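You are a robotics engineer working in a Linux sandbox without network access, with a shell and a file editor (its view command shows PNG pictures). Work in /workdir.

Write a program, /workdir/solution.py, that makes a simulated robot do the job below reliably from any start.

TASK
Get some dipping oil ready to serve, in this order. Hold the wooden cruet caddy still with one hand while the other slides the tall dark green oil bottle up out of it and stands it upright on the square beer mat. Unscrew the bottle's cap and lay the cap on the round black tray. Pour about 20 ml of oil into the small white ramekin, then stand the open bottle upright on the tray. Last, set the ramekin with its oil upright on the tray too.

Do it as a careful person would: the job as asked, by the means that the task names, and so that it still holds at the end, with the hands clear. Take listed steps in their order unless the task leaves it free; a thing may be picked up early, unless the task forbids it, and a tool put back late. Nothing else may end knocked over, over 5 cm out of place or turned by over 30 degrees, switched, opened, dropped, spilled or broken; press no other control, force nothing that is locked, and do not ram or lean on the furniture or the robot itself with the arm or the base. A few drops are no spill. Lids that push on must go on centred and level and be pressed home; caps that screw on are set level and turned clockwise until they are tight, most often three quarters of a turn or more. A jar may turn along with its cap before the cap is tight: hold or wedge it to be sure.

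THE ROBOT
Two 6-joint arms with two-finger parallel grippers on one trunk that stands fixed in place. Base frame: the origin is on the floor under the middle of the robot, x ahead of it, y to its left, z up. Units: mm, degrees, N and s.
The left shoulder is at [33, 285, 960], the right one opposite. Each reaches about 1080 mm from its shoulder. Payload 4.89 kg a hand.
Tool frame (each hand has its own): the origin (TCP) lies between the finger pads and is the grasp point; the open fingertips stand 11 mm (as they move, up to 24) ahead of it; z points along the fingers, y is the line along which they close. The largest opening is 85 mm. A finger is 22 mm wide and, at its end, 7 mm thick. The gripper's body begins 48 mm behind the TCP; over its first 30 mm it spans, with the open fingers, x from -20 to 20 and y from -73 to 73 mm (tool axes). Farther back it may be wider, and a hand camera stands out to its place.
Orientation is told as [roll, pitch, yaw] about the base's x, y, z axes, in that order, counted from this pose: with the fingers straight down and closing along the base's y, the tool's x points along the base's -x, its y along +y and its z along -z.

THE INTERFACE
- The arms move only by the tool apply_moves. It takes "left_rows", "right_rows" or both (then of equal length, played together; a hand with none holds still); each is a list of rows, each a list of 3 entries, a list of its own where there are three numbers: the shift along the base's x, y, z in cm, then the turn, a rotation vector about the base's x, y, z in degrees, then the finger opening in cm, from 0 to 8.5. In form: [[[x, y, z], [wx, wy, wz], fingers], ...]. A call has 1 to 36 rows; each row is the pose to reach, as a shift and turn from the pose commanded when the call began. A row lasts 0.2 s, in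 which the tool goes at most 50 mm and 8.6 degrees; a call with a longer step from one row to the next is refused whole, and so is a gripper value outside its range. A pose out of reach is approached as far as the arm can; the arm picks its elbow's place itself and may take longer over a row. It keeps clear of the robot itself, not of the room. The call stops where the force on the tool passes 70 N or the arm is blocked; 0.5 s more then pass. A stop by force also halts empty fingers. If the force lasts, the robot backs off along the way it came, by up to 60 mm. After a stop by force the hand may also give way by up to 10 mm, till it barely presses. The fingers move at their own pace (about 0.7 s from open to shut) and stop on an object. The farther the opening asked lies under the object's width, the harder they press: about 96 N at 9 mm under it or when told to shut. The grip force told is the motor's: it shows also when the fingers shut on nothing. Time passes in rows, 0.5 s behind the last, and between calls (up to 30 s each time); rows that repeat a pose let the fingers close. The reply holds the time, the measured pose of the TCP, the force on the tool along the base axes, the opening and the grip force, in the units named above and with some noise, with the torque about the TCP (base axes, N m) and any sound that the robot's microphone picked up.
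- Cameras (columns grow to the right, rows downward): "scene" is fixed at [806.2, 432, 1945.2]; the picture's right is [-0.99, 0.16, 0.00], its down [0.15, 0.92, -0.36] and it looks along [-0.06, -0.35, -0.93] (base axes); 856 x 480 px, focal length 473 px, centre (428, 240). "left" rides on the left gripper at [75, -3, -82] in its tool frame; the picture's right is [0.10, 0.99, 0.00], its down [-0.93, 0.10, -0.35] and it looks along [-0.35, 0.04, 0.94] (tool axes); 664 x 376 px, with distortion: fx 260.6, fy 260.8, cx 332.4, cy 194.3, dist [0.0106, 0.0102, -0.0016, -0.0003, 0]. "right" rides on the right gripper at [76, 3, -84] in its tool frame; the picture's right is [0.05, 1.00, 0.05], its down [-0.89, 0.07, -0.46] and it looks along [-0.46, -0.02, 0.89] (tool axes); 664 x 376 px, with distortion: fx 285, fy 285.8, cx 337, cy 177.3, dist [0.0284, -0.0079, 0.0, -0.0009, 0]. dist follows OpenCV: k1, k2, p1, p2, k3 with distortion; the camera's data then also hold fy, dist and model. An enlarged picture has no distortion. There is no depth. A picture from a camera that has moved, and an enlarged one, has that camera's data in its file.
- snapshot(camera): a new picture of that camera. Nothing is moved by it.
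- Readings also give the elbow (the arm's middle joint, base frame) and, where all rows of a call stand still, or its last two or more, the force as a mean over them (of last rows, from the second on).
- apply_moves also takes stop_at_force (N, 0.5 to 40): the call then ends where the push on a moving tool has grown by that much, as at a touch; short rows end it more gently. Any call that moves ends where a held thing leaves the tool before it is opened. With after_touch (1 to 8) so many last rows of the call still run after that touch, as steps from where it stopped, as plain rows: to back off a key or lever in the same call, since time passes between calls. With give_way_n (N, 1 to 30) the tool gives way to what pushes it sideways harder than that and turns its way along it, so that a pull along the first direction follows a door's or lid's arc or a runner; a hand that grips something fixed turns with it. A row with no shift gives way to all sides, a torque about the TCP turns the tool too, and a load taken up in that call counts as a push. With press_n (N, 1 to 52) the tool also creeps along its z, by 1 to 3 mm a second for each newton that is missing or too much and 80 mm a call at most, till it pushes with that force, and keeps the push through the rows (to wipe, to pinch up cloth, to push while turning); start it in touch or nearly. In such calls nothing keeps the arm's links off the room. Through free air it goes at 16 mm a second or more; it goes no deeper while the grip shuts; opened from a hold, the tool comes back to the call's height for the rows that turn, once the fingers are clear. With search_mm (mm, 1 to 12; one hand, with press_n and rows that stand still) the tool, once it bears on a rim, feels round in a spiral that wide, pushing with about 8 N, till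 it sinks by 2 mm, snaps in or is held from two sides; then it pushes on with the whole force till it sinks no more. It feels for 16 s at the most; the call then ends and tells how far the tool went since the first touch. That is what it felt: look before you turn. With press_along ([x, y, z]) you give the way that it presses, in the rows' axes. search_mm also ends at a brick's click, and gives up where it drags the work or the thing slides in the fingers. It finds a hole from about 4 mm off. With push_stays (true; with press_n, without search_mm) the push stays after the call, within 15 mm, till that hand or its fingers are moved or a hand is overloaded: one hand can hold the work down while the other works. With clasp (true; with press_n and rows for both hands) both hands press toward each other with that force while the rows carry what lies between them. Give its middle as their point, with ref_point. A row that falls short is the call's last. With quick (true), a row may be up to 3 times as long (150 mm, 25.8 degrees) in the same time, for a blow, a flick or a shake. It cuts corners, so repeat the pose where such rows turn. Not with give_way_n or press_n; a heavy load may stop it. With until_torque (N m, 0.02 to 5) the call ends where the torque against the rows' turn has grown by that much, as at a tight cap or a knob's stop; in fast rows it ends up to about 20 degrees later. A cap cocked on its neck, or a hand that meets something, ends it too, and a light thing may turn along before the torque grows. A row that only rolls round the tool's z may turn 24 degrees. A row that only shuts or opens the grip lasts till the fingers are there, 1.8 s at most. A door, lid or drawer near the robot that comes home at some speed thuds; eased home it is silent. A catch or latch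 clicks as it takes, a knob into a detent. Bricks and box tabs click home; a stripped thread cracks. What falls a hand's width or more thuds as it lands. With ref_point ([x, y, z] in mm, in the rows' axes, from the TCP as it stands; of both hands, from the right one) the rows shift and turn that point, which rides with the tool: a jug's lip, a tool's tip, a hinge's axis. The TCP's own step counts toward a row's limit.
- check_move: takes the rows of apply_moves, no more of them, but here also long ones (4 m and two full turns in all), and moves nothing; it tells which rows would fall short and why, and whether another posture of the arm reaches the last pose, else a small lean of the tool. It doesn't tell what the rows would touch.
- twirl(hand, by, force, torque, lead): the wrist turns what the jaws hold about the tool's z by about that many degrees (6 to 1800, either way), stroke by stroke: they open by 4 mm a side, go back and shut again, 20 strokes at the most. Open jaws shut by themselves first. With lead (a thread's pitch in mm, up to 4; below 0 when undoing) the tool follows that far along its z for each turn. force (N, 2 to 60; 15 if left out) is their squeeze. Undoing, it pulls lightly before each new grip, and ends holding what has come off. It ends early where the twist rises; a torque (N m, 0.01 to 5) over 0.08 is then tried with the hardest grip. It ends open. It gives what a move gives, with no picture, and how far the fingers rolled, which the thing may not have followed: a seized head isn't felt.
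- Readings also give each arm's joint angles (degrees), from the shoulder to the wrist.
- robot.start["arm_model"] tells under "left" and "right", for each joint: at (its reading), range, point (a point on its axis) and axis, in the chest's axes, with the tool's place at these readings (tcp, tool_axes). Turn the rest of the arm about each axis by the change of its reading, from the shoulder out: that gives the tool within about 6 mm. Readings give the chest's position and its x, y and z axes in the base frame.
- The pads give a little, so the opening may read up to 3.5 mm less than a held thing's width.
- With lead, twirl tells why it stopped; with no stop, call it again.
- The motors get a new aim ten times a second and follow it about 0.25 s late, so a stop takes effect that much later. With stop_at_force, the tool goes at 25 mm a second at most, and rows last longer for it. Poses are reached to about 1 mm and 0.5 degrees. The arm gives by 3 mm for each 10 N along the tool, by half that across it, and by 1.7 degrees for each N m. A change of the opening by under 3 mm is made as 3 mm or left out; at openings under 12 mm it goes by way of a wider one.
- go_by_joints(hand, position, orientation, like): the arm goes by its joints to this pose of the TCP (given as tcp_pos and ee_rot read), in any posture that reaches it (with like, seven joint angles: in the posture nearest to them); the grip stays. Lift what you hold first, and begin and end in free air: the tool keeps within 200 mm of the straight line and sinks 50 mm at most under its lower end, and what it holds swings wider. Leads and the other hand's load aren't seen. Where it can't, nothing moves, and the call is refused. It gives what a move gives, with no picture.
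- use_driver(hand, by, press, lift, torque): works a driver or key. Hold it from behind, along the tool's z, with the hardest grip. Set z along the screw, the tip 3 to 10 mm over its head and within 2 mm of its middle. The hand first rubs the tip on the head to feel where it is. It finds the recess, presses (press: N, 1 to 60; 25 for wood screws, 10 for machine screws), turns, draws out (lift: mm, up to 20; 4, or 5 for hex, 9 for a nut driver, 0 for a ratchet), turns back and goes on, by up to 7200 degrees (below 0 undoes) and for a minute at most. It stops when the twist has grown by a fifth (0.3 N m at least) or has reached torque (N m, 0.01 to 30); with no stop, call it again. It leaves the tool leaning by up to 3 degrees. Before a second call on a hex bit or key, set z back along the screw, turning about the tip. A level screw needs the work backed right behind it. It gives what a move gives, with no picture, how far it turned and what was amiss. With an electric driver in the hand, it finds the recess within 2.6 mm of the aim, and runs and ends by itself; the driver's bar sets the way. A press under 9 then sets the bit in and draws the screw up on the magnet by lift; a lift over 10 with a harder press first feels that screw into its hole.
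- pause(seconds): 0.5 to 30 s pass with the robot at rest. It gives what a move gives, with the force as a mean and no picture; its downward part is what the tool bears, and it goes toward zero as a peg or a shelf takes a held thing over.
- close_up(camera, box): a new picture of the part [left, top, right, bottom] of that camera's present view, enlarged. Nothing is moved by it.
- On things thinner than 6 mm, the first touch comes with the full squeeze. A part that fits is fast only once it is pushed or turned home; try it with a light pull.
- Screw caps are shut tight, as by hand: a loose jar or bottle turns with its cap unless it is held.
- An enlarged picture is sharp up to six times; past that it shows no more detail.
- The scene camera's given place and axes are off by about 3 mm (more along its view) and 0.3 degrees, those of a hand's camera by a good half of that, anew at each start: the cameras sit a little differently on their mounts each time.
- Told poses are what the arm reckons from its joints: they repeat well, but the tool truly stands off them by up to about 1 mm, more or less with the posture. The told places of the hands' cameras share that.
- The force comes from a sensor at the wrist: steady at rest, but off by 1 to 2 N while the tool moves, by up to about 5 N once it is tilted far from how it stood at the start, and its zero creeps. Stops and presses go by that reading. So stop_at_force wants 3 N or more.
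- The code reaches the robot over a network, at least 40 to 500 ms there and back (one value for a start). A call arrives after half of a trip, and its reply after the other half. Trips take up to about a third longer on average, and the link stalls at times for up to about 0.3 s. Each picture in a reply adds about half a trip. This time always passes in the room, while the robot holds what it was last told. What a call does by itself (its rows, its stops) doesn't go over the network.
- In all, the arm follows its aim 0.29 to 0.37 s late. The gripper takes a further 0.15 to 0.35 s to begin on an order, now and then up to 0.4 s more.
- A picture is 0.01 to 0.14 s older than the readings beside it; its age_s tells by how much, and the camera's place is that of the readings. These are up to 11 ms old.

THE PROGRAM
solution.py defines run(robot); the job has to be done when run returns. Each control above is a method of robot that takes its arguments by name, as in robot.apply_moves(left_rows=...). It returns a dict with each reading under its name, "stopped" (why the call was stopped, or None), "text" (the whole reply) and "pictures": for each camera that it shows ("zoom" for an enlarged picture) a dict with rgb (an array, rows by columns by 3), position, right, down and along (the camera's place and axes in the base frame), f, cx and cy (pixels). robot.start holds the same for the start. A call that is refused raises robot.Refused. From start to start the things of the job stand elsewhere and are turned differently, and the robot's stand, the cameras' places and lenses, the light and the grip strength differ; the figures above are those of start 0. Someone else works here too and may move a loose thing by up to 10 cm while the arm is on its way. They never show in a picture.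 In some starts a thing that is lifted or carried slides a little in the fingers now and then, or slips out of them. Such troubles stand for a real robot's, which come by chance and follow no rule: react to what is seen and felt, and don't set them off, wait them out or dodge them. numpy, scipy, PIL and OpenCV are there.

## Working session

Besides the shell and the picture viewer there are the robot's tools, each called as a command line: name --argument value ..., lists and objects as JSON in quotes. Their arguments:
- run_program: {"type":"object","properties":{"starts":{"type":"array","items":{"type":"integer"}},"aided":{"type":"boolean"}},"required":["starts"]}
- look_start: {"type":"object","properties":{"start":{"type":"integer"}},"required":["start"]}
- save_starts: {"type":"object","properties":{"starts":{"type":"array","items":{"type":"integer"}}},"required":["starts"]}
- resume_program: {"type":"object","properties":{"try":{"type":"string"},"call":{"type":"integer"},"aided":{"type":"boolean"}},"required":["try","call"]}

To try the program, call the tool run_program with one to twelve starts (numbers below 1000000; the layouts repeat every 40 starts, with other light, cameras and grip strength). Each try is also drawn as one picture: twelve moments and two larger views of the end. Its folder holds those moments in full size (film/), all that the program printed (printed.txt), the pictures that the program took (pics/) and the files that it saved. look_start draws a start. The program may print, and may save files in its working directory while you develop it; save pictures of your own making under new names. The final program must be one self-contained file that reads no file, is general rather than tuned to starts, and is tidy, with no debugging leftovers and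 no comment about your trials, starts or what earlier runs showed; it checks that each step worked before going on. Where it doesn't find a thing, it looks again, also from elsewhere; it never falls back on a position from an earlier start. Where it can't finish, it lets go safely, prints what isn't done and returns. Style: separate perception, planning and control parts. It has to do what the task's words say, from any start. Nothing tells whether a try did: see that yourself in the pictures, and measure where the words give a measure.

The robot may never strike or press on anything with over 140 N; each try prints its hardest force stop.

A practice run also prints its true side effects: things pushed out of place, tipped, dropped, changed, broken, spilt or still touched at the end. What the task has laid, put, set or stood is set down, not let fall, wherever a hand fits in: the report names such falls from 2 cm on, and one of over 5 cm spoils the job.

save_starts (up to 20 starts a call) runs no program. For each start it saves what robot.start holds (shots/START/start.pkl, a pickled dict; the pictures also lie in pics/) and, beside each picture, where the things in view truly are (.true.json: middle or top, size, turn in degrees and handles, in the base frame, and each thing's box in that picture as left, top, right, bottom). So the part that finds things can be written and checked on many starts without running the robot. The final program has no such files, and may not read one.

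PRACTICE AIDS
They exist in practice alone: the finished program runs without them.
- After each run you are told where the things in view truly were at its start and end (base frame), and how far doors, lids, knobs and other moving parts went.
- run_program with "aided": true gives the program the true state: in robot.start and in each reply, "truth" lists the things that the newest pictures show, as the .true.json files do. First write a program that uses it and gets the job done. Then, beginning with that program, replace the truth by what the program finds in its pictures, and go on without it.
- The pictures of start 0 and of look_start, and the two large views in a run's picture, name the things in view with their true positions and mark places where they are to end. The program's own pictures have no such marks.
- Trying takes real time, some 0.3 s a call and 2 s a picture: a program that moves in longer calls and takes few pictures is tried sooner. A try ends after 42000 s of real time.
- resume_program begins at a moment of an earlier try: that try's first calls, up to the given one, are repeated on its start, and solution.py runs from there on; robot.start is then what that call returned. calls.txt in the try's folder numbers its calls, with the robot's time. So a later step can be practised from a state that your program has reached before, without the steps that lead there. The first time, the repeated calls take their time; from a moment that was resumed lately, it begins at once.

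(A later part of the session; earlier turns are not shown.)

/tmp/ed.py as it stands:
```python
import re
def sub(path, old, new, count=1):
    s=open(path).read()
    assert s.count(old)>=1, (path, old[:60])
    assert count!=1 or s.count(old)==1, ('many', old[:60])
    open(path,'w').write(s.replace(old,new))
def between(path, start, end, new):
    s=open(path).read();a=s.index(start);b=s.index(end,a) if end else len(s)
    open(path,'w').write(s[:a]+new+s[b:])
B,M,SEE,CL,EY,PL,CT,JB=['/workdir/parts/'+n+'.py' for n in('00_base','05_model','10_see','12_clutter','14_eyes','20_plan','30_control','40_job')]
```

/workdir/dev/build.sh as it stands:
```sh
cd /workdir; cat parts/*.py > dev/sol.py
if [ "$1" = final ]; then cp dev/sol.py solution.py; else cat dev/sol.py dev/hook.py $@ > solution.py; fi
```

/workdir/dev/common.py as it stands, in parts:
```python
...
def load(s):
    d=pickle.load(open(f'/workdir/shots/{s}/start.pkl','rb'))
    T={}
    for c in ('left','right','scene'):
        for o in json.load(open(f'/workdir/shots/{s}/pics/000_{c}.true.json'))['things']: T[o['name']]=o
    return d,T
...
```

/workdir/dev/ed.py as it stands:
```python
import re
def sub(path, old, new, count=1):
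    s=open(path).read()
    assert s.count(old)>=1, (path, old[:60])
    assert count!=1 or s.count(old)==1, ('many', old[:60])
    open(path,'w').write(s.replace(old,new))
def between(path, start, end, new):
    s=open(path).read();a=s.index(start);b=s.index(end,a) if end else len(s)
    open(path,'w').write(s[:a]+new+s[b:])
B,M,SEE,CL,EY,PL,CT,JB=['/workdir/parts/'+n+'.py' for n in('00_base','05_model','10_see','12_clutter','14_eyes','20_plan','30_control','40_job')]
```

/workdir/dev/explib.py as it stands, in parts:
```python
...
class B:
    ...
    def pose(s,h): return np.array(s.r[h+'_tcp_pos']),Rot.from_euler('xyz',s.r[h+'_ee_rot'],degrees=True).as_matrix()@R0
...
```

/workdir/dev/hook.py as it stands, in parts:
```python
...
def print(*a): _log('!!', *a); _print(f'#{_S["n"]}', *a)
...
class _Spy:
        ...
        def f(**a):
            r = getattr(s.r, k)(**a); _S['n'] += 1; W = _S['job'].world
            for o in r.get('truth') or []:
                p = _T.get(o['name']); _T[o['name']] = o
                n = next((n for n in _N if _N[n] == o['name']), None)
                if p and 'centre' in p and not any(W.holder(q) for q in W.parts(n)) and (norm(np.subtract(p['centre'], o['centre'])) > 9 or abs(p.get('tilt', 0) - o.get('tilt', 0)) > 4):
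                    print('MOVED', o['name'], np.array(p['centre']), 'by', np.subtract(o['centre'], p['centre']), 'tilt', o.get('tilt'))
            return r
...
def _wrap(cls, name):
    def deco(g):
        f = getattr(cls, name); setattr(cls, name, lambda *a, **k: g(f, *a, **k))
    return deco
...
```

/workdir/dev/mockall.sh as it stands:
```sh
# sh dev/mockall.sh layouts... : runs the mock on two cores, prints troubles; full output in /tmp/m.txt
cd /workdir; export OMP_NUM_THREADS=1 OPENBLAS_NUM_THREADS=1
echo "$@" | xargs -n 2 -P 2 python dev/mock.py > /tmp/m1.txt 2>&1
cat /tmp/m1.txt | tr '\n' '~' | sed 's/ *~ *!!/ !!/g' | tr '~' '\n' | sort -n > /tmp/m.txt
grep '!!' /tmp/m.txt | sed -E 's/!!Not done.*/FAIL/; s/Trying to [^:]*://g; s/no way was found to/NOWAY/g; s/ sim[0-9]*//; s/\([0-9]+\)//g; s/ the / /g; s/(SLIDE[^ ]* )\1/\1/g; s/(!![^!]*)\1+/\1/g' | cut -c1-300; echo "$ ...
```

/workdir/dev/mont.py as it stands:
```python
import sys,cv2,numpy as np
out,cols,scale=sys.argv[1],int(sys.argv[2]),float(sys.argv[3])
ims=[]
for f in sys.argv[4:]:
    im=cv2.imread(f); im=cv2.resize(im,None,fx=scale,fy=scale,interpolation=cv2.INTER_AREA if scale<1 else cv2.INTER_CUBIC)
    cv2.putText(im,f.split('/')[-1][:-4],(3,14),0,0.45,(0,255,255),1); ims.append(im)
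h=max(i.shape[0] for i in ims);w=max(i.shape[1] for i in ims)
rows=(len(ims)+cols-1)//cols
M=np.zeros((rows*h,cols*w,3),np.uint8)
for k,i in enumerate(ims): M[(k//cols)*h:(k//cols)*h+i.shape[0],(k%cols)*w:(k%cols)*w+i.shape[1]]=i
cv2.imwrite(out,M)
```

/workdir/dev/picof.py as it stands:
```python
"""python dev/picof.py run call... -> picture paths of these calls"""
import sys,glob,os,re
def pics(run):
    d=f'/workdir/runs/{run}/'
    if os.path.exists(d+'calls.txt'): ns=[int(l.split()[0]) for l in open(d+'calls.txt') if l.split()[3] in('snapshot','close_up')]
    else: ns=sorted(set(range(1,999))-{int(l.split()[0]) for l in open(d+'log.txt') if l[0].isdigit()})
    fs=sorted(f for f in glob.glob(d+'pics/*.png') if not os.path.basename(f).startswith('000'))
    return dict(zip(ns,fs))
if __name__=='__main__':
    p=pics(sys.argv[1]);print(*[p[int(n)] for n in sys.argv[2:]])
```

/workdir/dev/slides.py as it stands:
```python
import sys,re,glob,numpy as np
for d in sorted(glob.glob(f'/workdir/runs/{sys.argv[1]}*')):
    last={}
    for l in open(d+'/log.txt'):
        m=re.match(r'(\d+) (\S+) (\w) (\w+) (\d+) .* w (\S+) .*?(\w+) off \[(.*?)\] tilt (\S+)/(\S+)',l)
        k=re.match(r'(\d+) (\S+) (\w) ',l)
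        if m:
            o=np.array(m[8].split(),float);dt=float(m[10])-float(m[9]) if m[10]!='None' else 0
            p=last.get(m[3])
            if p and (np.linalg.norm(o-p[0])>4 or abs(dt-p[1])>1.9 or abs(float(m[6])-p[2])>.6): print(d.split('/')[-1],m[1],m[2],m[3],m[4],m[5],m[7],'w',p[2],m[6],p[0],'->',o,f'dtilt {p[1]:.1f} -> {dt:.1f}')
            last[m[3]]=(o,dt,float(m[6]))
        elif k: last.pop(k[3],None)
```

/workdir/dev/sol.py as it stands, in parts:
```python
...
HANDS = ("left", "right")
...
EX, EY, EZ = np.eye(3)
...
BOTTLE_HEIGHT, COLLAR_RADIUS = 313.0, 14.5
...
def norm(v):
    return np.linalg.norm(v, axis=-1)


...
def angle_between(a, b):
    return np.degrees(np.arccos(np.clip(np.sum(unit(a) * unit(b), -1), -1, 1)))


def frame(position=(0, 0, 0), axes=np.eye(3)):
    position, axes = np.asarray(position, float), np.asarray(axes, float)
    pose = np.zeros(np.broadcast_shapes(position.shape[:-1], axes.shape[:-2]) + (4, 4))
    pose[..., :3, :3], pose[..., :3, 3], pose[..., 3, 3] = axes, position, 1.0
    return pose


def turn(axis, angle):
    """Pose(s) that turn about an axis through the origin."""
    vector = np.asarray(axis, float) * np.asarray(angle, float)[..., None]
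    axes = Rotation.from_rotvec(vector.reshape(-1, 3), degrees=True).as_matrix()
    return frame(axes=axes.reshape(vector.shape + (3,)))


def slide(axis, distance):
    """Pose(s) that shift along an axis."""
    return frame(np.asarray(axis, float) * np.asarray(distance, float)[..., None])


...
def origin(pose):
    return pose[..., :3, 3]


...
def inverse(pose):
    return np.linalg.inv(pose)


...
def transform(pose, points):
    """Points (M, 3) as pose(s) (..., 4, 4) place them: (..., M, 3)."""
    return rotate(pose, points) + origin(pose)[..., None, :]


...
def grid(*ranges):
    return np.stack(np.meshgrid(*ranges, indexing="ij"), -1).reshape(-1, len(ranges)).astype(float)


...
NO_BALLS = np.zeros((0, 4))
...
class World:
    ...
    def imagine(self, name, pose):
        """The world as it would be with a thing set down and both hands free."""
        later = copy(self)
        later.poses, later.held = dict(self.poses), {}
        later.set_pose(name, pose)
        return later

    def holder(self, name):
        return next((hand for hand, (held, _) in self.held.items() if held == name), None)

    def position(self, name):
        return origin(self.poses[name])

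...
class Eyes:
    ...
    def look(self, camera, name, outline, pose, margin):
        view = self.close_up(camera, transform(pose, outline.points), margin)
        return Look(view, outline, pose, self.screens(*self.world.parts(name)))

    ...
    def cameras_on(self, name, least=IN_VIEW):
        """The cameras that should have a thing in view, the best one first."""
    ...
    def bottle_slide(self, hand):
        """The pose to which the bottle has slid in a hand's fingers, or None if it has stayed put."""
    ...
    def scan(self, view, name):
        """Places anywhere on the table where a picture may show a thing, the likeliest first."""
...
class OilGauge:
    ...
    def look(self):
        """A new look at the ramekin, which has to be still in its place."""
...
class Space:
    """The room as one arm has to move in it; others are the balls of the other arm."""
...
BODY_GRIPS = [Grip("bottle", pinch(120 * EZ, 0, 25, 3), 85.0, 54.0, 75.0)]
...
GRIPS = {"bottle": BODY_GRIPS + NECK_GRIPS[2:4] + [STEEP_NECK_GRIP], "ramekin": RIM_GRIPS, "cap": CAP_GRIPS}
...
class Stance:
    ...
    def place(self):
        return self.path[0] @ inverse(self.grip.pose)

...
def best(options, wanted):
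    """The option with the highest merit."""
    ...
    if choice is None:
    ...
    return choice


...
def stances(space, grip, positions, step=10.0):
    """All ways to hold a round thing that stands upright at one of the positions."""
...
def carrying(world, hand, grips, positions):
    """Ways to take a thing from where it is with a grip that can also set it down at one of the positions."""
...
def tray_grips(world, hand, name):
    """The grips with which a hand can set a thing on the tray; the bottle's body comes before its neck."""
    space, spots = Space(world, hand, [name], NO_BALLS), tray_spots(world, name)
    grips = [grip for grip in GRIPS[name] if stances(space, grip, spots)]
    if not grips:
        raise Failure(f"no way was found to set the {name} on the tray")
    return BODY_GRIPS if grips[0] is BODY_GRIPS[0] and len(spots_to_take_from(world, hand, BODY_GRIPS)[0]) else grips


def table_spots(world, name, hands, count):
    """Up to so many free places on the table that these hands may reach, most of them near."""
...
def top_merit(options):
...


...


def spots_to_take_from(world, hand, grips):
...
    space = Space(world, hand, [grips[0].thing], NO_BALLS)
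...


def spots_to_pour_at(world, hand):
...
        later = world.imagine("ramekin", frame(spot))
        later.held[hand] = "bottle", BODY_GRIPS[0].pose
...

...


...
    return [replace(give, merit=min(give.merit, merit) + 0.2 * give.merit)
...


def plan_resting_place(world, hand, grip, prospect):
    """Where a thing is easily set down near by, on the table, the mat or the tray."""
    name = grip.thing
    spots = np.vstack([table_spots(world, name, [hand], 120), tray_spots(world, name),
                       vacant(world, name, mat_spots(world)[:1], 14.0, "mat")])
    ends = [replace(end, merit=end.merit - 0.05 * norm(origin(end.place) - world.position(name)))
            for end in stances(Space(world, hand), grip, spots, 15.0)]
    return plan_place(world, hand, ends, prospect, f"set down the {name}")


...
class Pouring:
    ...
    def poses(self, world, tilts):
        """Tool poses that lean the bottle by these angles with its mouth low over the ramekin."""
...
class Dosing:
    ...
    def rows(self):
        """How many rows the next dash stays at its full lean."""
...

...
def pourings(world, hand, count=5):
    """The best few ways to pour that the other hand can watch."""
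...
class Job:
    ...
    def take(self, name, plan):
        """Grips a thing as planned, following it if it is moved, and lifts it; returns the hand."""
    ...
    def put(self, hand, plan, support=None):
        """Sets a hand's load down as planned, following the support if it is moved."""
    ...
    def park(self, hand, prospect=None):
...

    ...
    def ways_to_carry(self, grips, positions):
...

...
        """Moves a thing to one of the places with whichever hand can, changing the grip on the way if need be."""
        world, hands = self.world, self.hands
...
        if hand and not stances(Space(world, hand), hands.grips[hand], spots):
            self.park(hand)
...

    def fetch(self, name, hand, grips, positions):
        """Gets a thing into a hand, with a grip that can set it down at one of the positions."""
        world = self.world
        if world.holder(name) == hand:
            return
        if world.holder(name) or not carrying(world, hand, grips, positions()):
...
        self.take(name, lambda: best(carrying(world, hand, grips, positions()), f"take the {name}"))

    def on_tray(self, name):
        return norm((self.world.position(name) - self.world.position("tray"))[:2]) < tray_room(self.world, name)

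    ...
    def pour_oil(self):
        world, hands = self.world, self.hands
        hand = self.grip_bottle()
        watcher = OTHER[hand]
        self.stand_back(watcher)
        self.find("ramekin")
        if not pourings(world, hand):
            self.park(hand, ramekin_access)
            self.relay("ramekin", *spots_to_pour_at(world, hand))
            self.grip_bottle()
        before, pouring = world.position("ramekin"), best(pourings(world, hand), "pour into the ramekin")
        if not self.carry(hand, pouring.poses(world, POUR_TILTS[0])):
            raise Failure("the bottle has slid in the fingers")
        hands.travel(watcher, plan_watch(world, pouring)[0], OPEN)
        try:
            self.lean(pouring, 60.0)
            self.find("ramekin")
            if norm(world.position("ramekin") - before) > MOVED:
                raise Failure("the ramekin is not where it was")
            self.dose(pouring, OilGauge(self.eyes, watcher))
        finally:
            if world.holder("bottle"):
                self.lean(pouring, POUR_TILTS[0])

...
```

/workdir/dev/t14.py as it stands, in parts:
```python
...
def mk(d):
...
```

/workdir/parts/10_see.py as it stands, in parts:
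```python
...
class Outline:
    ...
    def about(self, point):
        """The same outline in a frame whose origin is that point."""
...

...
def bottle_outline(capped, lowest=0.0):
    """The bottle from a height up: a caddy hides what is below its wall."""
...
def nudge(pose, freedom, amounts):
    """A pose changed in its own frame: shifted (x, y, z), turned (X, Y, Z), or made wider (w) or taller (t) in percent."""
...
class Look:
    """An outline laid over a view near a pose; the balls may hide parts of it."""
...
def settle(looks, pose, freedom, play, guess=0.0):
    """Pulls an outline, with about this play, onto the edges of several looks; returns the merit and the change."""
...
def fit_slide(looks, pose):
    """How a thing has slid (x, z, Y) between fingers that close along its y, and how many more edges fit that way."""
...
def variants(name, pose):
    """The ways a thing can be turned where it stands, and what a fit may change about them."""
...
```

```bash
cd /workdir && python - <<'E'
import sys;sys.path.insert(0,'dev')
from ed import *
between(JB,'    def relay(','    def on_tray(','''    def relay(self, name, spots, merits):
        """Moves a thing to one of the places with whichever hand can, changing the grip on the way if need be."""
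        world, hands = self.world, self.hands
        hand, wanted = world.holder(name), f"move the {name}"
        if hand and not stances(Space(world, hand), hands.grips[hand], spots):
            self.park(hand)
        hand = world.holder(name) or self.take(name, lambda: best(self.ways_to_carry(GRIPS[name], spots), wanted))
        self.put(hand, lambda: best(relay_stances(Space(world, hand), hands.grips[hand], spots, merits), wanted))

    def fetch(self, name, hand, grips, positions):
        """Gets a thing into a hand, with a grip that can set it down at one of the positions."""
        world = self.world
        if world.holder(name) == hand:
            return
        if world.holder(name) or not carrying(world, hand, grips, positions()):
            spots, merits = spots_to_take_from(world, hand, grips)
            if not world.holder(name) and not self.ways_to_carry(GRIPS[name], spots):
                self.relay(name, *spots_to_take_from(world, hand, GRIPS[name]))
            self.relay(name, spots, merits)
        self.take(name, lambda: best(carrying(world, hand, grips, positions()), f"take the {name}"))

''')
sub(JB,'self.relay("ramekin", spots_to_pour_at','self.relay("ramekin", *spots_to_pour_at')
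between(PL,'def spots_to_take_from(','def plan_resting_place(','''def rated_spots(spots, options_at):
    """Those of the places at which there are options, and the best merit at each."""
    merits = np.array([top_merit(options_at(spot)) for spot in spots])
    return spots[np.isfinite(merits)], merits[np.isfinite(merits)]


def spots_to_take_from(world, hand, grips):
    """Places on the table from which a hand can take a thing with one of the grips, and their merits."""
    space = Space(world, hand, [grips[0].thing], NO_BALLS)
    return rated_spots(table_spots(world, grips[0].thing, HANDS, 150),
                       lambda spot: (take for grip in grips for take in stances(space, grip, spot, 15.0)))


def spots_to_pour_at(world, hand):
    """Places on the table at which a hand can pour into the ramekin, and their merits."""
    def ways_at(spot):
        later = world.imagine("ramekin", frame(spot))
        later.held[hand] = "bottle", BODY_GRIPS[0].pose
        return [replace(way, merit=0.6 * way.merit) for way in pourings(later, hand, 1)]

    return rated_spots(table_spots(world, "ramekin", [hand], 30), ways_at)


def relay_stances(space, grip, spots, merits):
    """Ways to set a thing down at one of the places, rated by that and by the merit of the place."""
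    return [replace(give, merit=min(give.merit, merit) + 0.2 * give.merit)
            for spot, merit in zip(spots, merits) for give in stances(space, grip, spot)]


''')
sub(PL,'and spots_to_take_from(world, hand, BODY_GRIPS) else','and len(spots_to_take_from(world, hand, BODY_GRIPS)[0]) else')
E
cat > dev/slipbottle.py <<'E'

_D = {'legs': 0, 'done': set()}
@_wrap(Hands, 'call')
def _(f, self, control, **a):
    W = self.world; h = W.holder('bottle'); names = [q.name for q in traceback.extract_stack()]; rows = a.get(f'{h}_rows')
    step = next((n for n in ('unscrew_cap', 'pour_oil', 'bottle_to_tray') if n in names), None)
    if rows and step and 'carry' in names and step not in _D['done'] and len(rows) > 5 and self.grips[h].width > 50 and angle_between(W.poses['bottle'][:3, 2], EZ) < 8 and W.position('bottle')[2] < W.table_z + 75:
        _D['done'].add(step); rows[0][2] = rows[1][2] = 5.8; print('FORCED SLIP from', W.position('bottle') - W.table_z * EZ)
    return f(self, control, **a)
E
sh dev/build.sh dev/slipbottle.py; sh dev/mockall.sh 24 9 36 0; cat /tmp/m.txt
```

```text
0 troubled, 0 failed of 4
 0 cpu17 sim261 L+cad(48) m41 lean0 R+bot(24) R-(51) R+bot(40) L-(56) watch(246,41,149) R-(47) L+ram(56) HIGH76r L-(46)
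 9 cpu29 sim366 R+cad(22) m46 lean0 L+bot(60) L-(35) L+bot(32) R-(49) L-(27) L+ram(15) L-(46) L+bot(27) watch(445,41,121) HIGH63b L-(38) R+bot(19) R-(13) L+ram(48) L-(52) R+ram(44) R-(45)
24 cpu51 sim404 SLIDE(0,30) L+cad(48) R+cad(10) m46 lean0 L+bot(60) L-(46) SLIDE(0,-30) SLIDE(0,-30) L+cad(31) L+bot(43) R-(22) watch(585,41,111) L-(36) R+bot(51) HIGH226b R-(46) L+ram(46) L-(48) R+ram(10) HIGH264r R-(27) R+ram(24) R-(26)
36 cpu20 sim312 L+cad(49) m16 lean13 R+bot(4) R-(7) R+bot(8) R-(46) R+bot(47) L-(55) watch(245,41,139) R-(50) L+bot(52) L-(45) L+ram(50) L-(47)
```

```bash
cd /workdir && (nohup sh -c 'sh dev/mockall.sh $(seq 1000 1119) > /tmp/r2.txt; cp /tmp/m.txt /tmp/m_r2.txt' >/dev/null 2>&1 &) ; echo started
```

```text
started
```

run_program --starts '[130,83,94]' --aided true

```text
start 130: the program ran to its end; ended at 555 s after 358 calls; force stops 0; side effects: beer mat was pushed out of place; picture: runs/030_start130/film.png
truly, at the start (base frame, mm): cruet caddy middle [983.0, 5.0, 933.0], turned 91.0 degrees; tall oil bottle middle [986.0, -39.0, 904.0], turned -92.0 degrees; beer mat middle [1027.0, -164.0, 741.0], turned -68.0 degrees; round tray middle [829.0, 255.0, 751.0], turned 74.0 degrees; ramekin middle [653.0, -340.0, 763.0], turned -87.0 degrees
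truly, at the end (base frame, mm): cruet caddy middle [985.0, 7.0, 933.0], turned 90.0 degrees; tall oil bottle middle [826.0, 164.0, 900.0], turned -115.0 degrees; beer mat middle [926.0, -141.0, 741.0], turned -63.0 degrees; round tray middle [829.0, 255.0, 751.0], turned 74.0 degrees; ramekin middle [803.0, 284.0, 767.0], turned -12.0 degrees
truly, parts that move: menu left panel turns from 172 (shut) to 0 (open) degrees: 41 at the start, 41 to 41 on the way, 41 at the end; menu right panel turns from 172 (shut) to 0 (open) degrees: 43 at the start, 43 to 43 on the way, 43 at the end
#59 FORCED SLIP from [1029.  -159.2   36.4]
#60 MOVED beer mat [1027. -164.  741.] by [-101.   23.    0.] tilt 0
#62 slid [  3.1 -39.4  -1.2] 65
#62 Trying to unscrew the cap: the bottle has slid so far that it has to be gripped anew
#66 MOVED lid [ 893. -135. 1047.] by [11.  2.  0.] tilt 0
#113 FORCED SLIP from [663.   31.8  29.8]
#116 slid [  4.6 -26.  -16. ] 42
#116 Trying to pour the oil: the bottle has slid so far that it has to be gripped anew
#159 slid [ -2.7 -19.8  -1.1] 21
#160 Trying to pour the oil: the bottle has slid so far that it has to be gripped anew
#162 slid [ 1.6 17.3 -3.1] 24
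#299 slid [ 5.2 -0.2  3.4] 45
#358 Done, with about 20 ml of oil in the ramekin.

start 83: the program ran to its end; ended at 545 s after 367 calls; force stops 0; side effects: none; picture: runs/030_start83/film.png
truly, at the start (base frame, mm): cruet caddy middle [949.0, 20.0, 937.0], turned -85.0 degrees; tall oil bottle middle [955.0, 62.0, 908.0], turned 170.0 degrees; beer mat middle [913.0, -195.0, 745.0], turned 9.0 degrees; round tray middle [745.0, 470.0, 756.0], turned -162.0 degrees; ramekin middle [754.0, 35.0, 767.0], turned 90.0 degrees
truly, at the end (base frame, mm): cruet caddy middle [947.0, 22.0, 937.0], turned -86.0 degrees; tall oil bottle middle [659.0, 422.0, 905.0], turned -105.0 degrees; beer mat middle [917.0, -175.0, 745.0], turned 17.0 degrees; round tray middle [745.0, 470.0, 756.0], turned -162.0 degrees; ramekin middle [782.0, 486.0, 771.0], turned -1.0 degrees
truly, parts that move: menu left panel turns from 172 (shut) to 0 (open) degrees: 41 at the start, 41 to 41 on the way, 41 at the end; menu right panel turns from 172 (shut) to 0 (open) degrees: 43 at the start, 43 to 43 on the way, 43 at the end
#71 FORCED SLIP from [ 911.8 -189.3   73.6]
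#72 MOVED beer mat [ 913. -195.  745.] by [ 4. 20.  0.] tilt 0
#74 slid [ -3.3 -19.1 -16.9] 36
#74 Trying to unscrew the cap: the bottle has slid so far that it has to be gripped anew
#79 slid [-10.5   3.9  13.4] 58
#82 slid [-3.7  1.2  1. ] 31
#137 FORCED SLIP from [664.   96.8  68.4]
#138 Trying to pour the oil: the right hand did not arrive (it fell short)
#140 slid [ -0.4 -30.8 -15.6] 50
#140 Trying to pour the oil: the bottle has slid so far that it has to be gripped anew
#143 Trying to pour the oil: the right hand did not arrive (stopped in row 5 (right hand): the held thing left the tool; the commanded pose is now the measured one)
#148 slid [-6.7 -6.4 -0.9] 22
#234 slid [2.8 3.6 4.5] 47
#239 slid [ 1.6 -0.   2.8] 48
#367 Done, with about 20 ml of oil in the ramekin.

start 94: the program ran to its end; ended at 674 s after 410 calls; force stops 0; side effects: oil cruet tipped; spilled 117 ml or g; something was spilt; picture: runs/030_start94/film.png
truly, at the start (base frame, mm): cruet caddy middle [773.0, 76.0, 929.0], turned 161.0 degrees; tall oil bottle middle [808.0, 73.0, 900.0], turned 124.0 degrees; beer mat middle [904.0, -240.0, 737.0], turned -35.0 degrees; round tray middle [837.0, 427.0, 748.0], turned -20.0 degrees; ramekin middle [971.0, 29.0, 759.0], turned 114.0 degrees; lid middle [808.0, 73.0, 1049.0], turned 124.0 degrees
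truly, at the end (base frame, mm): cruet caddy middle [773.0, 77.0, 929.0], turned 162.0 degrees; tall oil bottle middle [800.0, 381.0, 773.0], turned -77.0 degrees; beer mat middle [888.0, -227.0, 737.0], turned -35.0 degrees; round tray middle [839.0, 431.0, 748.0], turned -21.0 degrees; ramekin middle [971.0, 29.0, 759.0], turned 114.0 degrees
truly, parts that move: menu right panel turns from 172 (shut) to 0 (open) degrees: 43 at the start, 43 to 43 on the way, 43 at the end; menu left panel turns from 172 (shut) to 0 (open) degrees: 41 at the start, 41 to 41 on the way, 41 at the end
#65 FORCED SLIP from [ 899.6 -236.3   37.5]
#66 MOVED beer mat [ 904. -240.  737.] by [-16.  13.   0.] tilt 0
#71 slid [  3.9 -32.2  -1.5] 40
#71 Trying to unscrew the cap: the bottle has slid so far that it has to be gripped anew
#79 MOVED tall oil bottle [729. -79. 893.] by [ 6. -8.  0.] tilt 1
#79 MOVED lid [ 722.  -75. 1042.] by [ 13. -15.   0.] tilt 1
#112 slid [ 0.6 -5.5  1.5] 21
#130 FORCED SLIP from [693.  255.6  25.1]
#133 slid [  0.7 -27.2  -6.1] 46
#133 Trying to pour the oil: the bottle has slid so far that it has to be gripped anew
#306 FORCED SLIP from [697.1 248.2  61.8]
#309 slid [-4.3  8.6 -8.1] 13
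#309 Trying to stand the bottle on the tray: the bottle has slid so far that it has to be gripped anew
#313 MOVED tall oil bottle [759. 345. 877.] by [  41.   36. -104.] tilt 98
#332 Trying to stand the bottle on the tray: the bottle is not to be seen
#351 Trying to stand the bottle on the tray: the bottle is not to be seen
#370 Trying to stand the bottle on the tray: the bottle is not to be seen
#389 Trying to stand the bottle on the tray: the bottle is not to be seen
#408 Trying to stand the bottle on the tray: the bottle is not to be seen
#410 Not done: stand the bottle on the tray; set the ramekin on the tray
```

```bash
cd /workdir && cat > dev/seg.sh <<'E'
# sh dev/seg.sh run from to : part of a log
awk -v a=$2 -v b=$3 '{if($1+0>=a)p=1; if($1+0>b)p=0; if(p)print}' /workdir/runs/$1/log.txt | sed -E 's/; the commanded pose[^{b]*//; s/ +/ /g; s/\{.stops so far[^}]*\}//' | cut -c1-${4:-210}
E
sh dev/seg.sh 030_start94 300 314; echo; sh dev/seg.sh 030_start94 62 80; echo; sh dev/seg.sh 030_start130 155 166; cat /tmp/r2.txt; python dev/mont.py /tmp/b.png 4 0.75 $(python dev/picof.py 030_start94 308 309 67 68 70 71) $(python dev/picof.py 030_start130 158 159)
```

```text
301 522.1 r carry 7 [611.9 166.1 938.1] F [-0.9 -0.3 -7.2] M [0.12, -0.19, 0.01] w 53.6 bottle off [-1.6 -0. 1.4] tilt 12.5/12
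 slide r l#302 r#303 [ 1.3 -1.8 0.1] 4.96 
304 526.3 r carry 7 [690. 259.3 919.8] F [-1.1 -0.7 -7.2] M [0.14, -0.22, 0.08] w 53.6 bottle off [-2.1 -0.3 1.8] tilt 6.2/6
 slide r l#305 r#306 [ 1.6 -0.9 -0.4] 0.73 
!! FORCED SLIP from [697.1 248.2 61.8]
307 530.5 r carry 7 [769.3 351.7 904.3] F [-0.3 -4. 0.3] M [-0.61, -0.14, 0.27] w 45.2 bottle off [14.5 2.2 62.7] tilt 1.2/34
 slide r l#308 r#309 [-4.3 8.6 -8.1] 13.11 SLID
!! slid [-4.3 8.6 -8.1] 13
!! Trying to stand the bottle on the tray: the bottle has slid so far that it has to be gripped anew
 slide r l#310 r#311 [-2. 9.9 -9.5] 6.11 
312 535.8 r lower 7 [769.2 351.5 904.4] F [ 1. -1.9 -0.9] M [-0.23, -0.38, 0.25] w 45.2 stopped in row 4 (right hand): the force on the tool changed by as much as was askedbottle off [14.5 2. 1.5] tilt 0.9/34
!! MOVED tall oil bottle [759. 345. 877.] by [ 41. 36. -104.] tilt 98
313 537.7 r set_fingers 2 [768.8 352. 904.3] F [-1.5 -0.7 -1.9] M [0.14, -0.27, 0.06] w 84.8 
314 539.8 r release 6 [705.1 329.2 935.5] F [-0.3 -0.6 -1.8] M [0.15, -0.19, 0.09] w 84.8 

62 118.5 r set_fingers 2 [ 896.6 -237.7 859.8] F [-1.3 -0.7 -0.6] M [0.05, -0.08, 0.09] w 52.0 
63 120.3 r lift 4 [ 897.3 -236. 896.2] F [-0.8 0.1 -6.7] M [0.01, -0.14, 0.04] w 52.0 bottle off [ 3.1 -0.9 1.4] tilt 0.2/1
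 slide r r#64 l#65 [-1.6 -1. 1.8] 6.17 
!! FORCED SLIP from [ 899.6 -236.3 37.5]
!! MOVED beer mat [ 904. -240. 737.] by [-16. 13. 0.] tilt 0
66 125.8 r carry 7 [ 790.9 -153.6 914. ] F [ 0. 0.1 -6.5] M [0.02, -0.03, 0.04] w 52.8 bottle off [-4.4 -0.7 40.2] tilt 0.2/4
 slide r r#67 l#68 [ 2.4 -30.9 -1.1] 14.12 
69 129.9 r carry 7 [682.7 -71.7 931.2] F [-0.1 -0.3 -6.6] M [0.04, -0.03, 0.11] w 52.8 bottle off [-4.6 -0.8 40.4] tilt 0.2/4
 slide r l#70 r#71 [ 3.9 -32.2 -1.5] 39.68 SLID
!! slid [ 3.9 -32.2 -1.5] 40
!! Trying to unscrew the cap: the bottle has slid so far that it has to be gripped anew
 slide r l#72 r#73 [ 1.3 -1.2 -0.1] 0.14 
74 136.3 r carry 8 [723.1 -83.4 927.5] F [-1.1 -0.3 -6.9] M [0.09, -0.11, -0.01] w 52.8 bottle off [-1.5 -0.9 8.4] tilt 0.3/3
 slide r l#75 r#76 [ 1.2 -2.9 -1.4] 2.56 
77 140.9 r lower 33 [723. -83.6 898.4] F [-1. -0.6 -3.4] M [0.06, -0.01, 0.03] w 52.8 stopped in row 11 (right hand): the force on the tool changed by as much as was askedbottle off [-1.7 -1. 8.3] tilt 0.3/3
78 142.4 r lower 25 [723.1 -83.6 898.4] F [-0.9 -0.6 -3.9] M [0.09, -0.07, 0.04] w 52.8 stopped in row 3 (right hand): the force on the tool changed by as much as was askedbottle off [-1.6 -1. 8.3] tilt 0.3/3
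!! MOVED tall oil bottle [729. -79. 893.] by [ 6. -8. 0.] tilt 1
!! MOVED lid [ 722. -75. 1042.] by [ 13. -15. 0.] tilt 1
79 144.3 r set_fingers 2 [723.1 -83.5 898.4] F [-1. 0.2 -1.5] M [0.09, -0.17, -0.04] w 85.2 
80 146.4 r release 6 [ 664.9 -116.7 931.4] F [-1. 0. -1.8] M [0.12, -0.21, -0.03] w 85.2 

156 272.1 r dose 18 [ 537.9 -474.7 851.6] F [ 0.1 -1.1 -6.5] M [0.1, -0.06, 0.07] w 51.5 bottle off [5.7 0.3 3. ] tilt 65.9/65
 oil #157 0.0
 dash 72.92 x3 -> 0.0
 slide r l#158 r#159 [ -2.7 -19.8 -1.1] 21.50 SLID
!! slid [ -2.7 -19.8 -1.1] 21
160 276.8 r lean 12 [ 542.6 -356.6 900.8] F [ 0.1 -1.5 -6.5] M [0.09, -0.09, 0.1] w 52.1 bottle off [ 1.8 0.4 -13.1] tilt 40.0/37
!! Trying to pour the oil: the bottle has slid so far that it has to be gripped anew
 slide r l#161 r#162 [ 1.6 17.3 -3.1] 24.37 SLID
!! slid [ 1.6 17.3 -3.1] 24
163 282.9 l travel 19 [ 500.4 322.7 1221.7] F [0.8 0.2 0. ] M [-0.04, 0.08, -0.09] w 85.1 
 see ramekin l#164:0.98/1.00 s#165:0.97/1.00 2 [ 656.5 -336.7 741.3] err [3.5 3.3 1.3] sd [2.1 2.5 2.4]
166 286.8 r carry 6 [ 561.8 -423.2 887.8] F [ 0. -1. -6.8] M [0.01, -0.1, 0.11] w 52.1 bottle off [2.3 0.5 4.1] tilt 39.9/40
 slide r l#167 r#168 [ 4.5 -2.6 0.1] 9.92 
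1045 cpu31 SLIDE(0,-15) L+cad R+cad m43 lean0 L+bot HIGH110b L- SLIDE(2,15) !! right hand finds no clear way SLIDE(2,15) L+cad R+bot L- watch(335,49,-126) R- L+bot L- L+ram L-
1070 cpu72 L+cad !! NOWAY draw out bottle SLIDE(70,0) R+cad L+cad m39 lean0 R+bot R- SLIDE(52,0) SLIDE(52,-0) L+cad R+bot L- watch(334,41,-149) R- L+ram HIGH76r L-
1116 cpu40 !! NOWAY hold caddy and draw out bottle FAIL
3 troubled, 1 failed of 120
```

View /tmp/b.png

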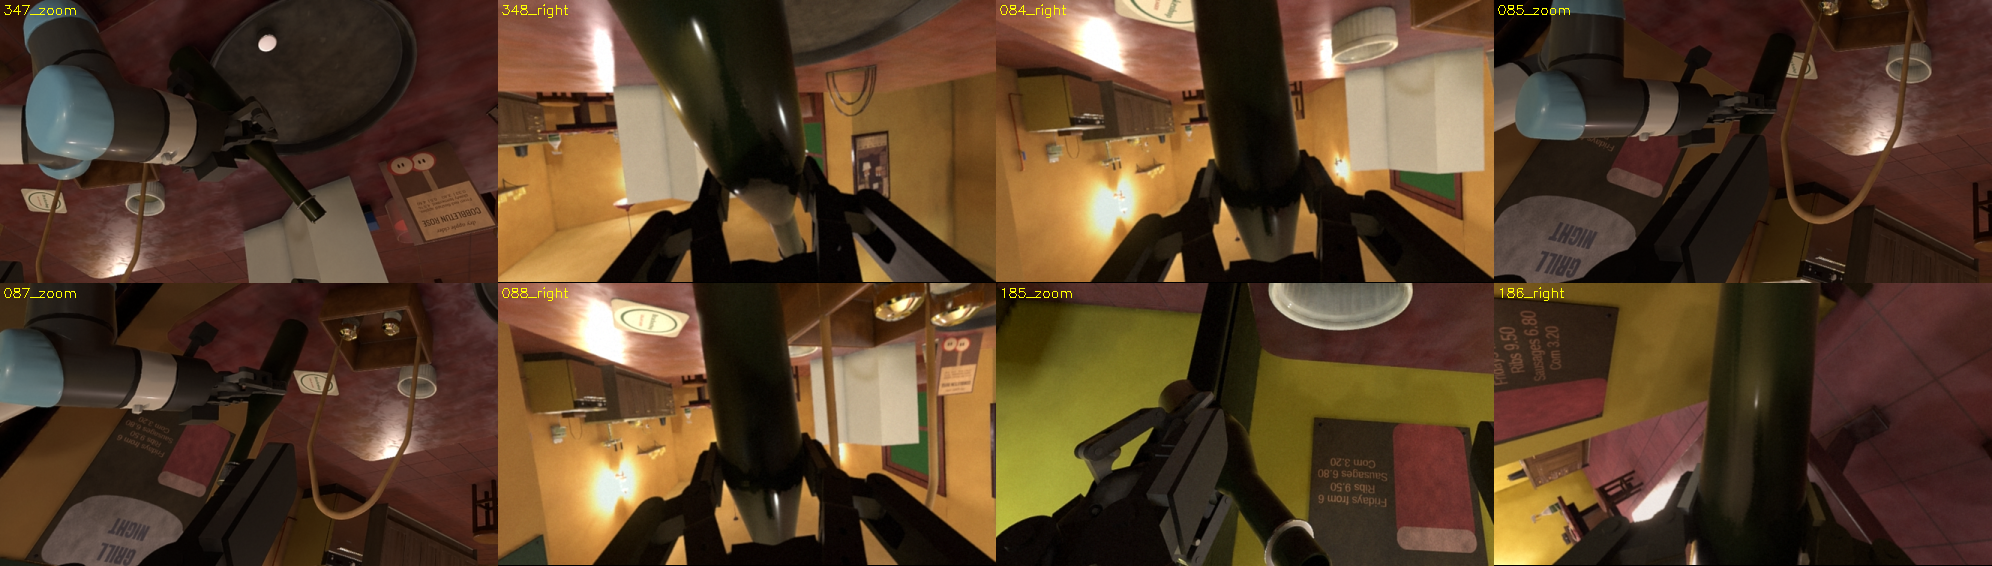

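```bash
cd /workdir && cat dev/t15.py; ls runs/*/slide*.pkl | cut -d/ -f2 | uniq -c | tr '\n' ' '; python dev/slides.py 030 | grep bottle | cut -c1-170
```

```text
"""offline check of fit_slide against truth: python dev/t15.py files"""
import sys,time;sys.path.insert(0,'/workdir/dev')
from t14 import *
np.set_printoptions(linewidth=250,precision=1,suppress=True,sign=' ',floatmode='fixed')
def case(f):
    D=pickle.load(open(f,'rb'));h=S.origin(D['grip'])[2];P=D['pose']@S.frame(h*S.EZ);O=S.bottle_outline(D['capped'],D.get('lowest',0)).about(h*S.EZ)
    L=[S.Look(mk(w),O,P,b) for n,w,b in D['views']]
    def err(a):
        Q=S.nudge(P,'xzY',a)@S.frame(-h*S.EZ);c=S.transform(S.inverse(Q),np.array([D['truth']['centre']]))[0]-(0,0,156.5)
        return np.r_[c[::2],S.angle_between(Q[:3,2],S.EZ)-D['truth']['tilt']]
    return D,L,P,err
if __name__=='__main__':
  R=[]
  for f in sys.argv[1:]:
    D,L,P,err=case(f)
    if not L: continue
    a,g=S.fit_slide(L,P);e=err(a);e0=err([0,0,0]);sz=lambda e:S.norm(e*(1,1,4))
    R.append((g,f[-15:-4].replace('/slide','#'),sz(e0),sz(e)))
  print(' '.join('%s:%.0f(%.0f>%.0f)'%(n,g,a,b) for g,n,a,b in sorted(R)[::-1] if g>6 or a>9),len(R))
      2 015_start54      25 015_start73      30 015_start76       6 016_start100       3 016_start44       7 016_start54       1 016_start81       2 016_start82       1 016_start85       8 016_start88       4 016_start96       1 016_start97       7 016_start99       6 017_start100       4 017_start21       8 017_start23       1 017_start29       1 019_start25       2 022_start25       1 026_start129       1 026_start130       5 026_start156      11 030_start130      13 030_start83      11 030_start94 030_start130 60 104.1 r carry 7 bottle w 52.8 53.1 [ 4.7 -0.   2. ] -> [ 0.9  0.3 39.1] dtilt 0.6 -> 1.9
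030_start130 65 108.5 r lower 23 bottle w 53.1 53.1 [ 0.9  0.3 39.1] -> [ 2.8  0.3 -0.3] dtilt 1.9 -> 0.6
030_start130 114 209.9 r carry 7 bottle w 53.1 53.5 [3.  0.6 0.4] -> [ 7.5  1.2 31.3] dtilt -0.1 -> -11.2
030_start130 119 215.9 r carry 5 bottle w 53.5 52.8 [ 7.5  1.2 31.3] -> [ 4. -0.  4.] dtilt -11.2 -> 1.2
030_start130 138 247.1 r carry 6 bottle w 52.8 52.1 [7.2 0.9 1. ] -> [5.5 0.7 1.6] dtilt 0.4 -> 0.4
030_start130 145 259.2 r lean 10 bottle w 52.1 51.5 [6.  0.1 1. ] -> [6.3 0.5 2.5] dtilt 0.9 -> -1.1
030_start130 160 276.8 r lean 12 bottle w 51.5 52.1 [5.7 0.3 3. ] -> [  1.8   0.4 -13.1] dtilt -0.9 -> -3.0
030_start130 166 286.8 r carry 6 bottle w 52.1 52.1 [  1.8   0.4 -13.1] -> [2.3 0.5 4.1] dtilt -3.0 -> 0.1
030_start130 277 445.6 r dose 17 bottle w 52.1 52.1 [0.3 0.5 4.2] -> [-3.8  0.6  0.7] dtilt -0.9 -> 2.9
030_start130 300 479.0 r carry 2 bottle w 52.1 52.1 [-3.4  0.1  4.1] -> [3.2 0.3 4.2] dtilt 1.7 -> -0.3
030_start83 72 121.4 r carry 7 bottle w 52.4 36.8 [-0.7 -0.2 -1. ] -> [-3.1  4.1 79.8] dtilt 0.8 -> 20.1
030_start83 77 127.3 r carry 10 bottle w 36.8 21.6 [-3.1  4.1 79.8] -> [34.9  0.5 -0.4] dtilt 20.1 -> 12.8
030_start83 80 131.1 r carry 6 bottle w 21.6 21.6 [34.9  0.5 -0.4] -> [ 9.6  0.2 -4.1] dtilt 12.8 -> 0.7
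030_start83 83 133.9 r carry 1 bottle w 21.6 21.6 [ 9.6  0.2 -4.1] -> [ 4.7  0.1 -2.7] dtilt 0.7 -> 0.8
030_start83 138 240.1 r carry 10 bottle w 52.4 38.7 [ 0.4 -0.4 -1.2] -> [-1.9 -3.4 75.6] dtilt 0.6 -> -5.1
030_start83 143 245.5 r carry 7 bottle w 38.7 24.1 [-1.9 -3.4 75.6] -> [10.8  0.5  5.3] dtilt -5.1 -> -0.5
030_start83 149 251.8 r carry 2 bottle w 24.4 24.4 [10.4  0.3  5.7] -> [ 5.2  0.6 -0.9] dtilt 0.9 -> 0.6
030_start83 231 367.8 r dose 18 bottle w 52.4 52.0 [ 0.6 -0.7  0.5] -> [-6.3 -0.5 -2. ] dtilt 0.5 -> 3.6
030_start83 235 370.7 r lean 4 bottle w 52.0 52.0 [-6.3 -0.5 -2. ] -> [-0.2  0.4  1.7] dtilt 3.6 -> -0.4
030_start83 236 374.4 r dose 15 bottle w 52.0 52.0 [-0.2  0.4  1.7] -> [-2.7 -0.5  1.5] dtilt -0.4 -> 2.3
030_start83 240 376.9 r lean 2 bottle w 52.0 52.0 [-2.7 -0.5  1.5] -> [ 0.  -0.1  1.2] dtilt 2.3 -> 0.1
030_start94 66 125.8 r carry 7 bottle w 52.0 52.8 [ 3.1 -0.9  1.4] -> [-4.4 -0.7 40.2] dtilt 0.8 -> 3.8
030_start94 74 136.3 r carry 8 bottle w 52.8 52.8 [-4.6 -0.8 40.4] -> [-1.5 -0.9  8.4] dtilt 3.8 -> 2.7
030_start94 131 257.5 r carry 7 bottle w 53.6 53.2 [-1.2 -1.9  3. ] -> [ 0.7 -0.  29.7] dtilt 0.6 -> 0.5
030_start94 136 263.5 r carry 5 bottle w 53.2 53.2 [ 0.7 -0.  29.7] -> [-1.7 -0.5  2.1] dtilt 0.5 -> 0.8
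030_start94 307 530.5 r carry 7 bottle w 53.6 45.2 [-2.1 -0.3  1.8] -> [14.5  2.2 62.7] dtilt -0.2 -> 32.8
030_start94 312 535.8 r lower 7 bottle w 45.2 45.2 [14.5  2.2 62.7] -> [14.5  2.   1.5] dtilt 32.8 -> 33.1
```

```bash
cd /workdir && for r in 030_start83 030_start130; do grep '^  dash\|^!! slid' runs/$r/log.txt | sed 's/  dash //; s/ -> /:/' | tr '\n' ';' | sed 's/.*67.00/67/' | cut -c1-1500; echo; echo; done; time python dev/t15.py runs/017*/slide*.pkl runs/02*/slide*.pkl runs/030*/slide*.pkl
```

```text
67 x3:0.0;72.92 x3:0.0;77.93 x3:0.0;80.82 x3:0.0;82.57 x3:0.0;83.80 x3:0.0;84.90 x3:0.0;86.00 x3:0.0;87.10 x3:0.0;88.20 x3:0.0;89.30 x3:0.0;90.40 x3:0.0;91.50 x3:14.5;!! slid [2.8 3.6 4.5] 47;89.71 x1:16.9;!! slid [ 1.6 -0.   2.8] 48;88.60 x1:17.1;88.99 x1:17.0;89.44 x1:17.0;89.89 x1:17.0;90.32 x1:16.8;90.77 x1:16.8;91.22 x1:16.8;91.67 x1:16.9;92.08 x1:17.0;92.53 x1:16.9;92.98 x1:16.9;93.43 x1:17.1;93.84 x1:17.1;94.29 x1:15.4;94.74 x1:16.5;94.92 x1:19.5;


67 x3:0.0;72.92 x3:0.0;!! slid [ -2.7 -19.8  -1.1] 21;!! slid [ 1.6 17.3 -3.1] 24;77.93 x3:0.8;78.95 x3:0.9;79.94 x3:0.8;80.77 x3:1.1;81.45 x3:1.0;82.09 x3:1.1;82.64 x3:0.9;83.14 x3:0.9;83.58 x3:0.9;84.03 x3:0.9;84.48 x3:0.7;84.93 x3:0.8;85.37 x3:0.8;85.82 x3:0.6;86.27 x3:0.6;86.72 x3:0.5;87.17 x3:0.5;87.61 x3:0.5;88.06 x3:0.5;88.51 x3:0.5;88.96 x3:0.4;89.41 x3:0.4;89.86 x3:0.4;90.31 x3:0.4;90.76 x3:0.4;91.20 x3:14.0;90.50 x1:16.6;90.32 x1:15.8;90.77 x1:20.5;!! slid [ 5.2 -0.2  3.4] 45;


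30#062:65(40>4) 83#239:48(10>2) 83#234:47(16>2) 94#133:46(30>3) 30#299:45(9>5) 30#059:44(39>6) 30#116:42(55>10) 94#071:40(43>13) 23#125:36(11>4) 21#112:36(11>2) 23#121:36(11>5) 83#079:34(62>10) 83#082:31(11>6) 94#141:31(7>3) 94#095:29(7>6) 23#113:29(11>5) 21#099:27(14>2) 00#034:25(25>4) 30#162:24(18>5) 83#326:24(5>1) 83#140:23(78>48) 21#064:23(5>3) 83#148:22(12>5) 30#159:21(7>17) 94#112:21(3>5) 25#039:19(6>7) 83#222:18(1>3) 23#057:16(4>3) 29#227:16(15>2) 56#211:16(2>3) 83#117:16(3>8) 56#219:15(2>3) 56#207:15(1>2) 30#293:15(9>8) 23#093:15(11>11) 30#121:15(7>8) 94#138:15(4>3) 83#074:14(113>56) 23#117:14(11>5) 94#068:14(43>16) 23#109:14(11>6) 30#302:14(5>8) 30#288:14(12>13) 83#106:14(3>6) 29#169:13(3>8) 56#203:13(1>4) 83#145:13(12>6) 00#166:13(3>9) 00#202:13(3>3) 23#105:12(11>4) 94#300:12(3>2) 00#170:12(4>12) 30#155:12(8>9) 94#101:12(4>3) 94#248:12(2>5) 30#280:11(13>11) 21#104:11(1>2) 56#215:11(2>2) 00#118:11(3>6) 83#323:11(5>2) 25#042:11(6>4) 00#150:11(4>5) 94#309:3(146>103) 63
real	1m1.031s
user	0m56.266s
sys	0m4.097s
```

```bash
cd /workdir && python - <<'E'
import sys;sys.path.insert(0,'dev')
from ed import *
between(SEE,'SLIDING = np','IN_VIEW =','''SLIDE = "xzYX"      # how the bottle can shift and turn between fingers that close along its y
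NO_SLIDE = np.array([1.0, 1.0, 0.15, 0.05])     # how far it may be off, in these ways, without having slid,
BODY_SLIDE = np.array([5.0, 20.0, 6.0, 0.05])   # after a slide,
TAPER_SLIDE = np.array([6.0, 3.0, 14.0, 5.0])   # and when the fingers have caught it by its shoulder
''')
between(SEE,'def fit_slide(','def variants(','''def fit_slide(looks, pose, play):
    """How the bottle has slid, with about this play, and how many more edges fit that way than with no slide."""
    guesses = grid(*map(spread, 3.0 * play, (4.0, 4.0, 1.2, 1.5)))
    poses = pose @ frame(guesses[:, :2] @ (EX, EZ)) @ turn(EY, guesses[:, 2]) @ turn(EX, guesses[:, 3])
    scores = sum(look.scores(poses)[:, 0] for look in looks) / 100 - 0.3 * norm(guesses / play) ** 2
    fits, guess = [], np.zeros(4)
    for _ in range(5):
        fits.append(settle(looks, pose, SLIDE, play, guess))
        scores[norm((guesses - guess) / play) < 0.9] = -np.inf
        guess = guesses[scores.argmax()]
    merit, amounts = max(fits, key=lambda fit: fit[0])
    return amounts, merit - settle(looks, pose, SLIDE, NO_SLIDE)[0]


''')
between(EY,'    def bottle_slide(','    def scan(','''    def bottle_slide(self, hand):
        """The pose to which the bottle has slid in a hand's fingers, or None if it has stayed put."""
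        height, opening = origin(self.world.held[hand][1])[2], self.world.openings[hand]
        felt = np.interp(opening, (21.0, 49.0), (231.0, 177.0), right=0.0)      # below there it is thicker
        pivot, pose = max(height, felt) * EZ, self.world.poses["bottle"] @ slide(EZ, height)
        outline = self.outline("bottle").about(pivot)
        looks = [self.look(camera, "bottle", outline, pose, 70.0) for camera in self.cameras_on("bottle", 0.15)]
        if looks:
            amounts, gain = fit_slide(looks, pose, TAPER_SLIDE if 23.5 < opening < 49.0 else BODY_SLIDE)
            pose = nudge(pose, SLIDE, amounts) if gain > 16.0 else pose
        pose = pose @ frame(-pivot)
        moved = transform(pose - self.world.poses["bottle"], np.array([0 * EZ, BOTTLE_HEIGHT * EZ]))
        return pose if norm(moved).max() > 7.0 else None

''')
E
sh dev/build.sh; cat > dev/t15.py <<'E'
"""offline check of fit_slide against truth: python dev/t15.py files"""
import sys,time,re;sys.path.insert(0,'/workdir/dev')
from t14 import *
np.set_printoptions(linewidth=250,precision=1,suppress=True,sign=' ',floatmode='fixed')
def case(f):
    D=pickle.load(open(f,'rb'));h=S.origin(D['grip'])[2];P=D['pose']@S.frame(h*S.EZ);n=int(f[-7:-4])
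    w=[float(m[2]) for l in open(f[:-12]+'log.txt') for m in [re.match(r'(\d+) \S+ %s .* w (\S+)'%D['hand'][0],l)] if m and int(m[1])<n][-1]
    h=max(h,np.interp(w,(21,49),(231,177),right=0));O=S.bottle_outline(D['capped'],D.get('lowest',0)).about(h*S.EZ)
    L=[S.Look(mk(w),O,P,b) for n,w,b in D['views']]
    def err(a):
        Q=S.nudge(P,'xzYX',a)@S.frame(-h*S.EZ);c=S.transform(S.inverse(Q),np.array([D['truth']['centre']]))[0]-(0,0,156.5)
        return np.r_[c[::2],S.angle_between(Q[:3,2],S.EZ)-D['truth']['tilt']]
    return S.TAPER_SLIDE if 23.5<w<49 else S.BODY_SLIDE,L,P,err
if __name__=='__main__':
  R=[]
  for f in sys.argv[1:]:
    play,L,P,err=case(f)
    if not L: continue
    a,g=S.fit_slide(L,P,play);e=err(a);e0=err([0,0,0]);sz=lambda e:S.norm(e*(1,1,4))
    if play is S.TAPER_SLIDE: print(f,a,g,e)
    R.append((g,f[-15:-4].replace('/slide','#'),sz(e0),sz(e)))
  print(' '.join('%s:%.0f(%.0f>%.0f)'%(n,g,a,b) for g,n,a,b in sorted(R)[::-1] if g>13 or a>12),len(R))
E
time python dev/t15.py runs/017*/slide*.pkl runs/02*/slide*.pkl runs/030*/slide*.pkl
```

```text
runs/030_start83/slide074.pkl [ -7.2  -0.7 -19.3  -6.2] 49.08525521130543 [-4.7 -1.0 -0.4]
runs/030_start83/slide140.pkl [ -7.0  -0.4 -21.5   8.0] 54.00705605274766 [-6.4 -0.2  1.1]
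runs/030_start83/slide145.pkl [-6.2 -0.3 -0.7  1.3] 14.30539104890979 [-5.5 -4.9  0.1]
runs/030_start83/slide148.pkl [-6.8 -0.5 -1.0  1.5] 19.378134819219646 [-4.9 -5.1  0.9]
runs/030_start94/slide309.pkl [  6.1  -3.7  31.5 -11.3] 31.784128891331754 [-5.2 -3.0  0.1]
30#062:68(40>4) 83#079:65(63>9) 30#299:62(9>5) 83#140:54(21>8) 83#239:51(10>1) 83#074:49(81>5) 30#059:48(39>7) 94#133:46(30>3) 83#234:43(16>2) 94#071:42(43>13) 30#116:42(55>10) 21#112:41(11>2) 23#125:36(11>4) 23#121:36(11>5) 83#082:32(11>5) 94#309:32(132>6) 94#095:29(7>6) 23#113:28(11>5) 21#099:26(14>2) 00#034:25(25>4) 94#141:25(7>3) 30#159:24(7>5) 83#326:24(5>1) 30#162:22(18>6) 30#293:21(9>11) 83#148:19(12>8) 83#222:19(1>3) 56#219:18(2>3) 94#112:18(3>5) 21#064:18(5>2) 56#211:18(2>3) 94#138:17(4>3) 23#057:17(4>3) 29#227:17(15>2) 30#121:16(7>8) 83#117:15(3>8) 23#093:15(11>11) 83#145:14(12>7) 56#207:14(1>2) 25#039:14(6>9) 00#202:13(3>3) 94#068:13(43>14) 30#280:11(13>10) 63
real	2m3.238s
user	1m45.668s
sys	0m17.378s
```

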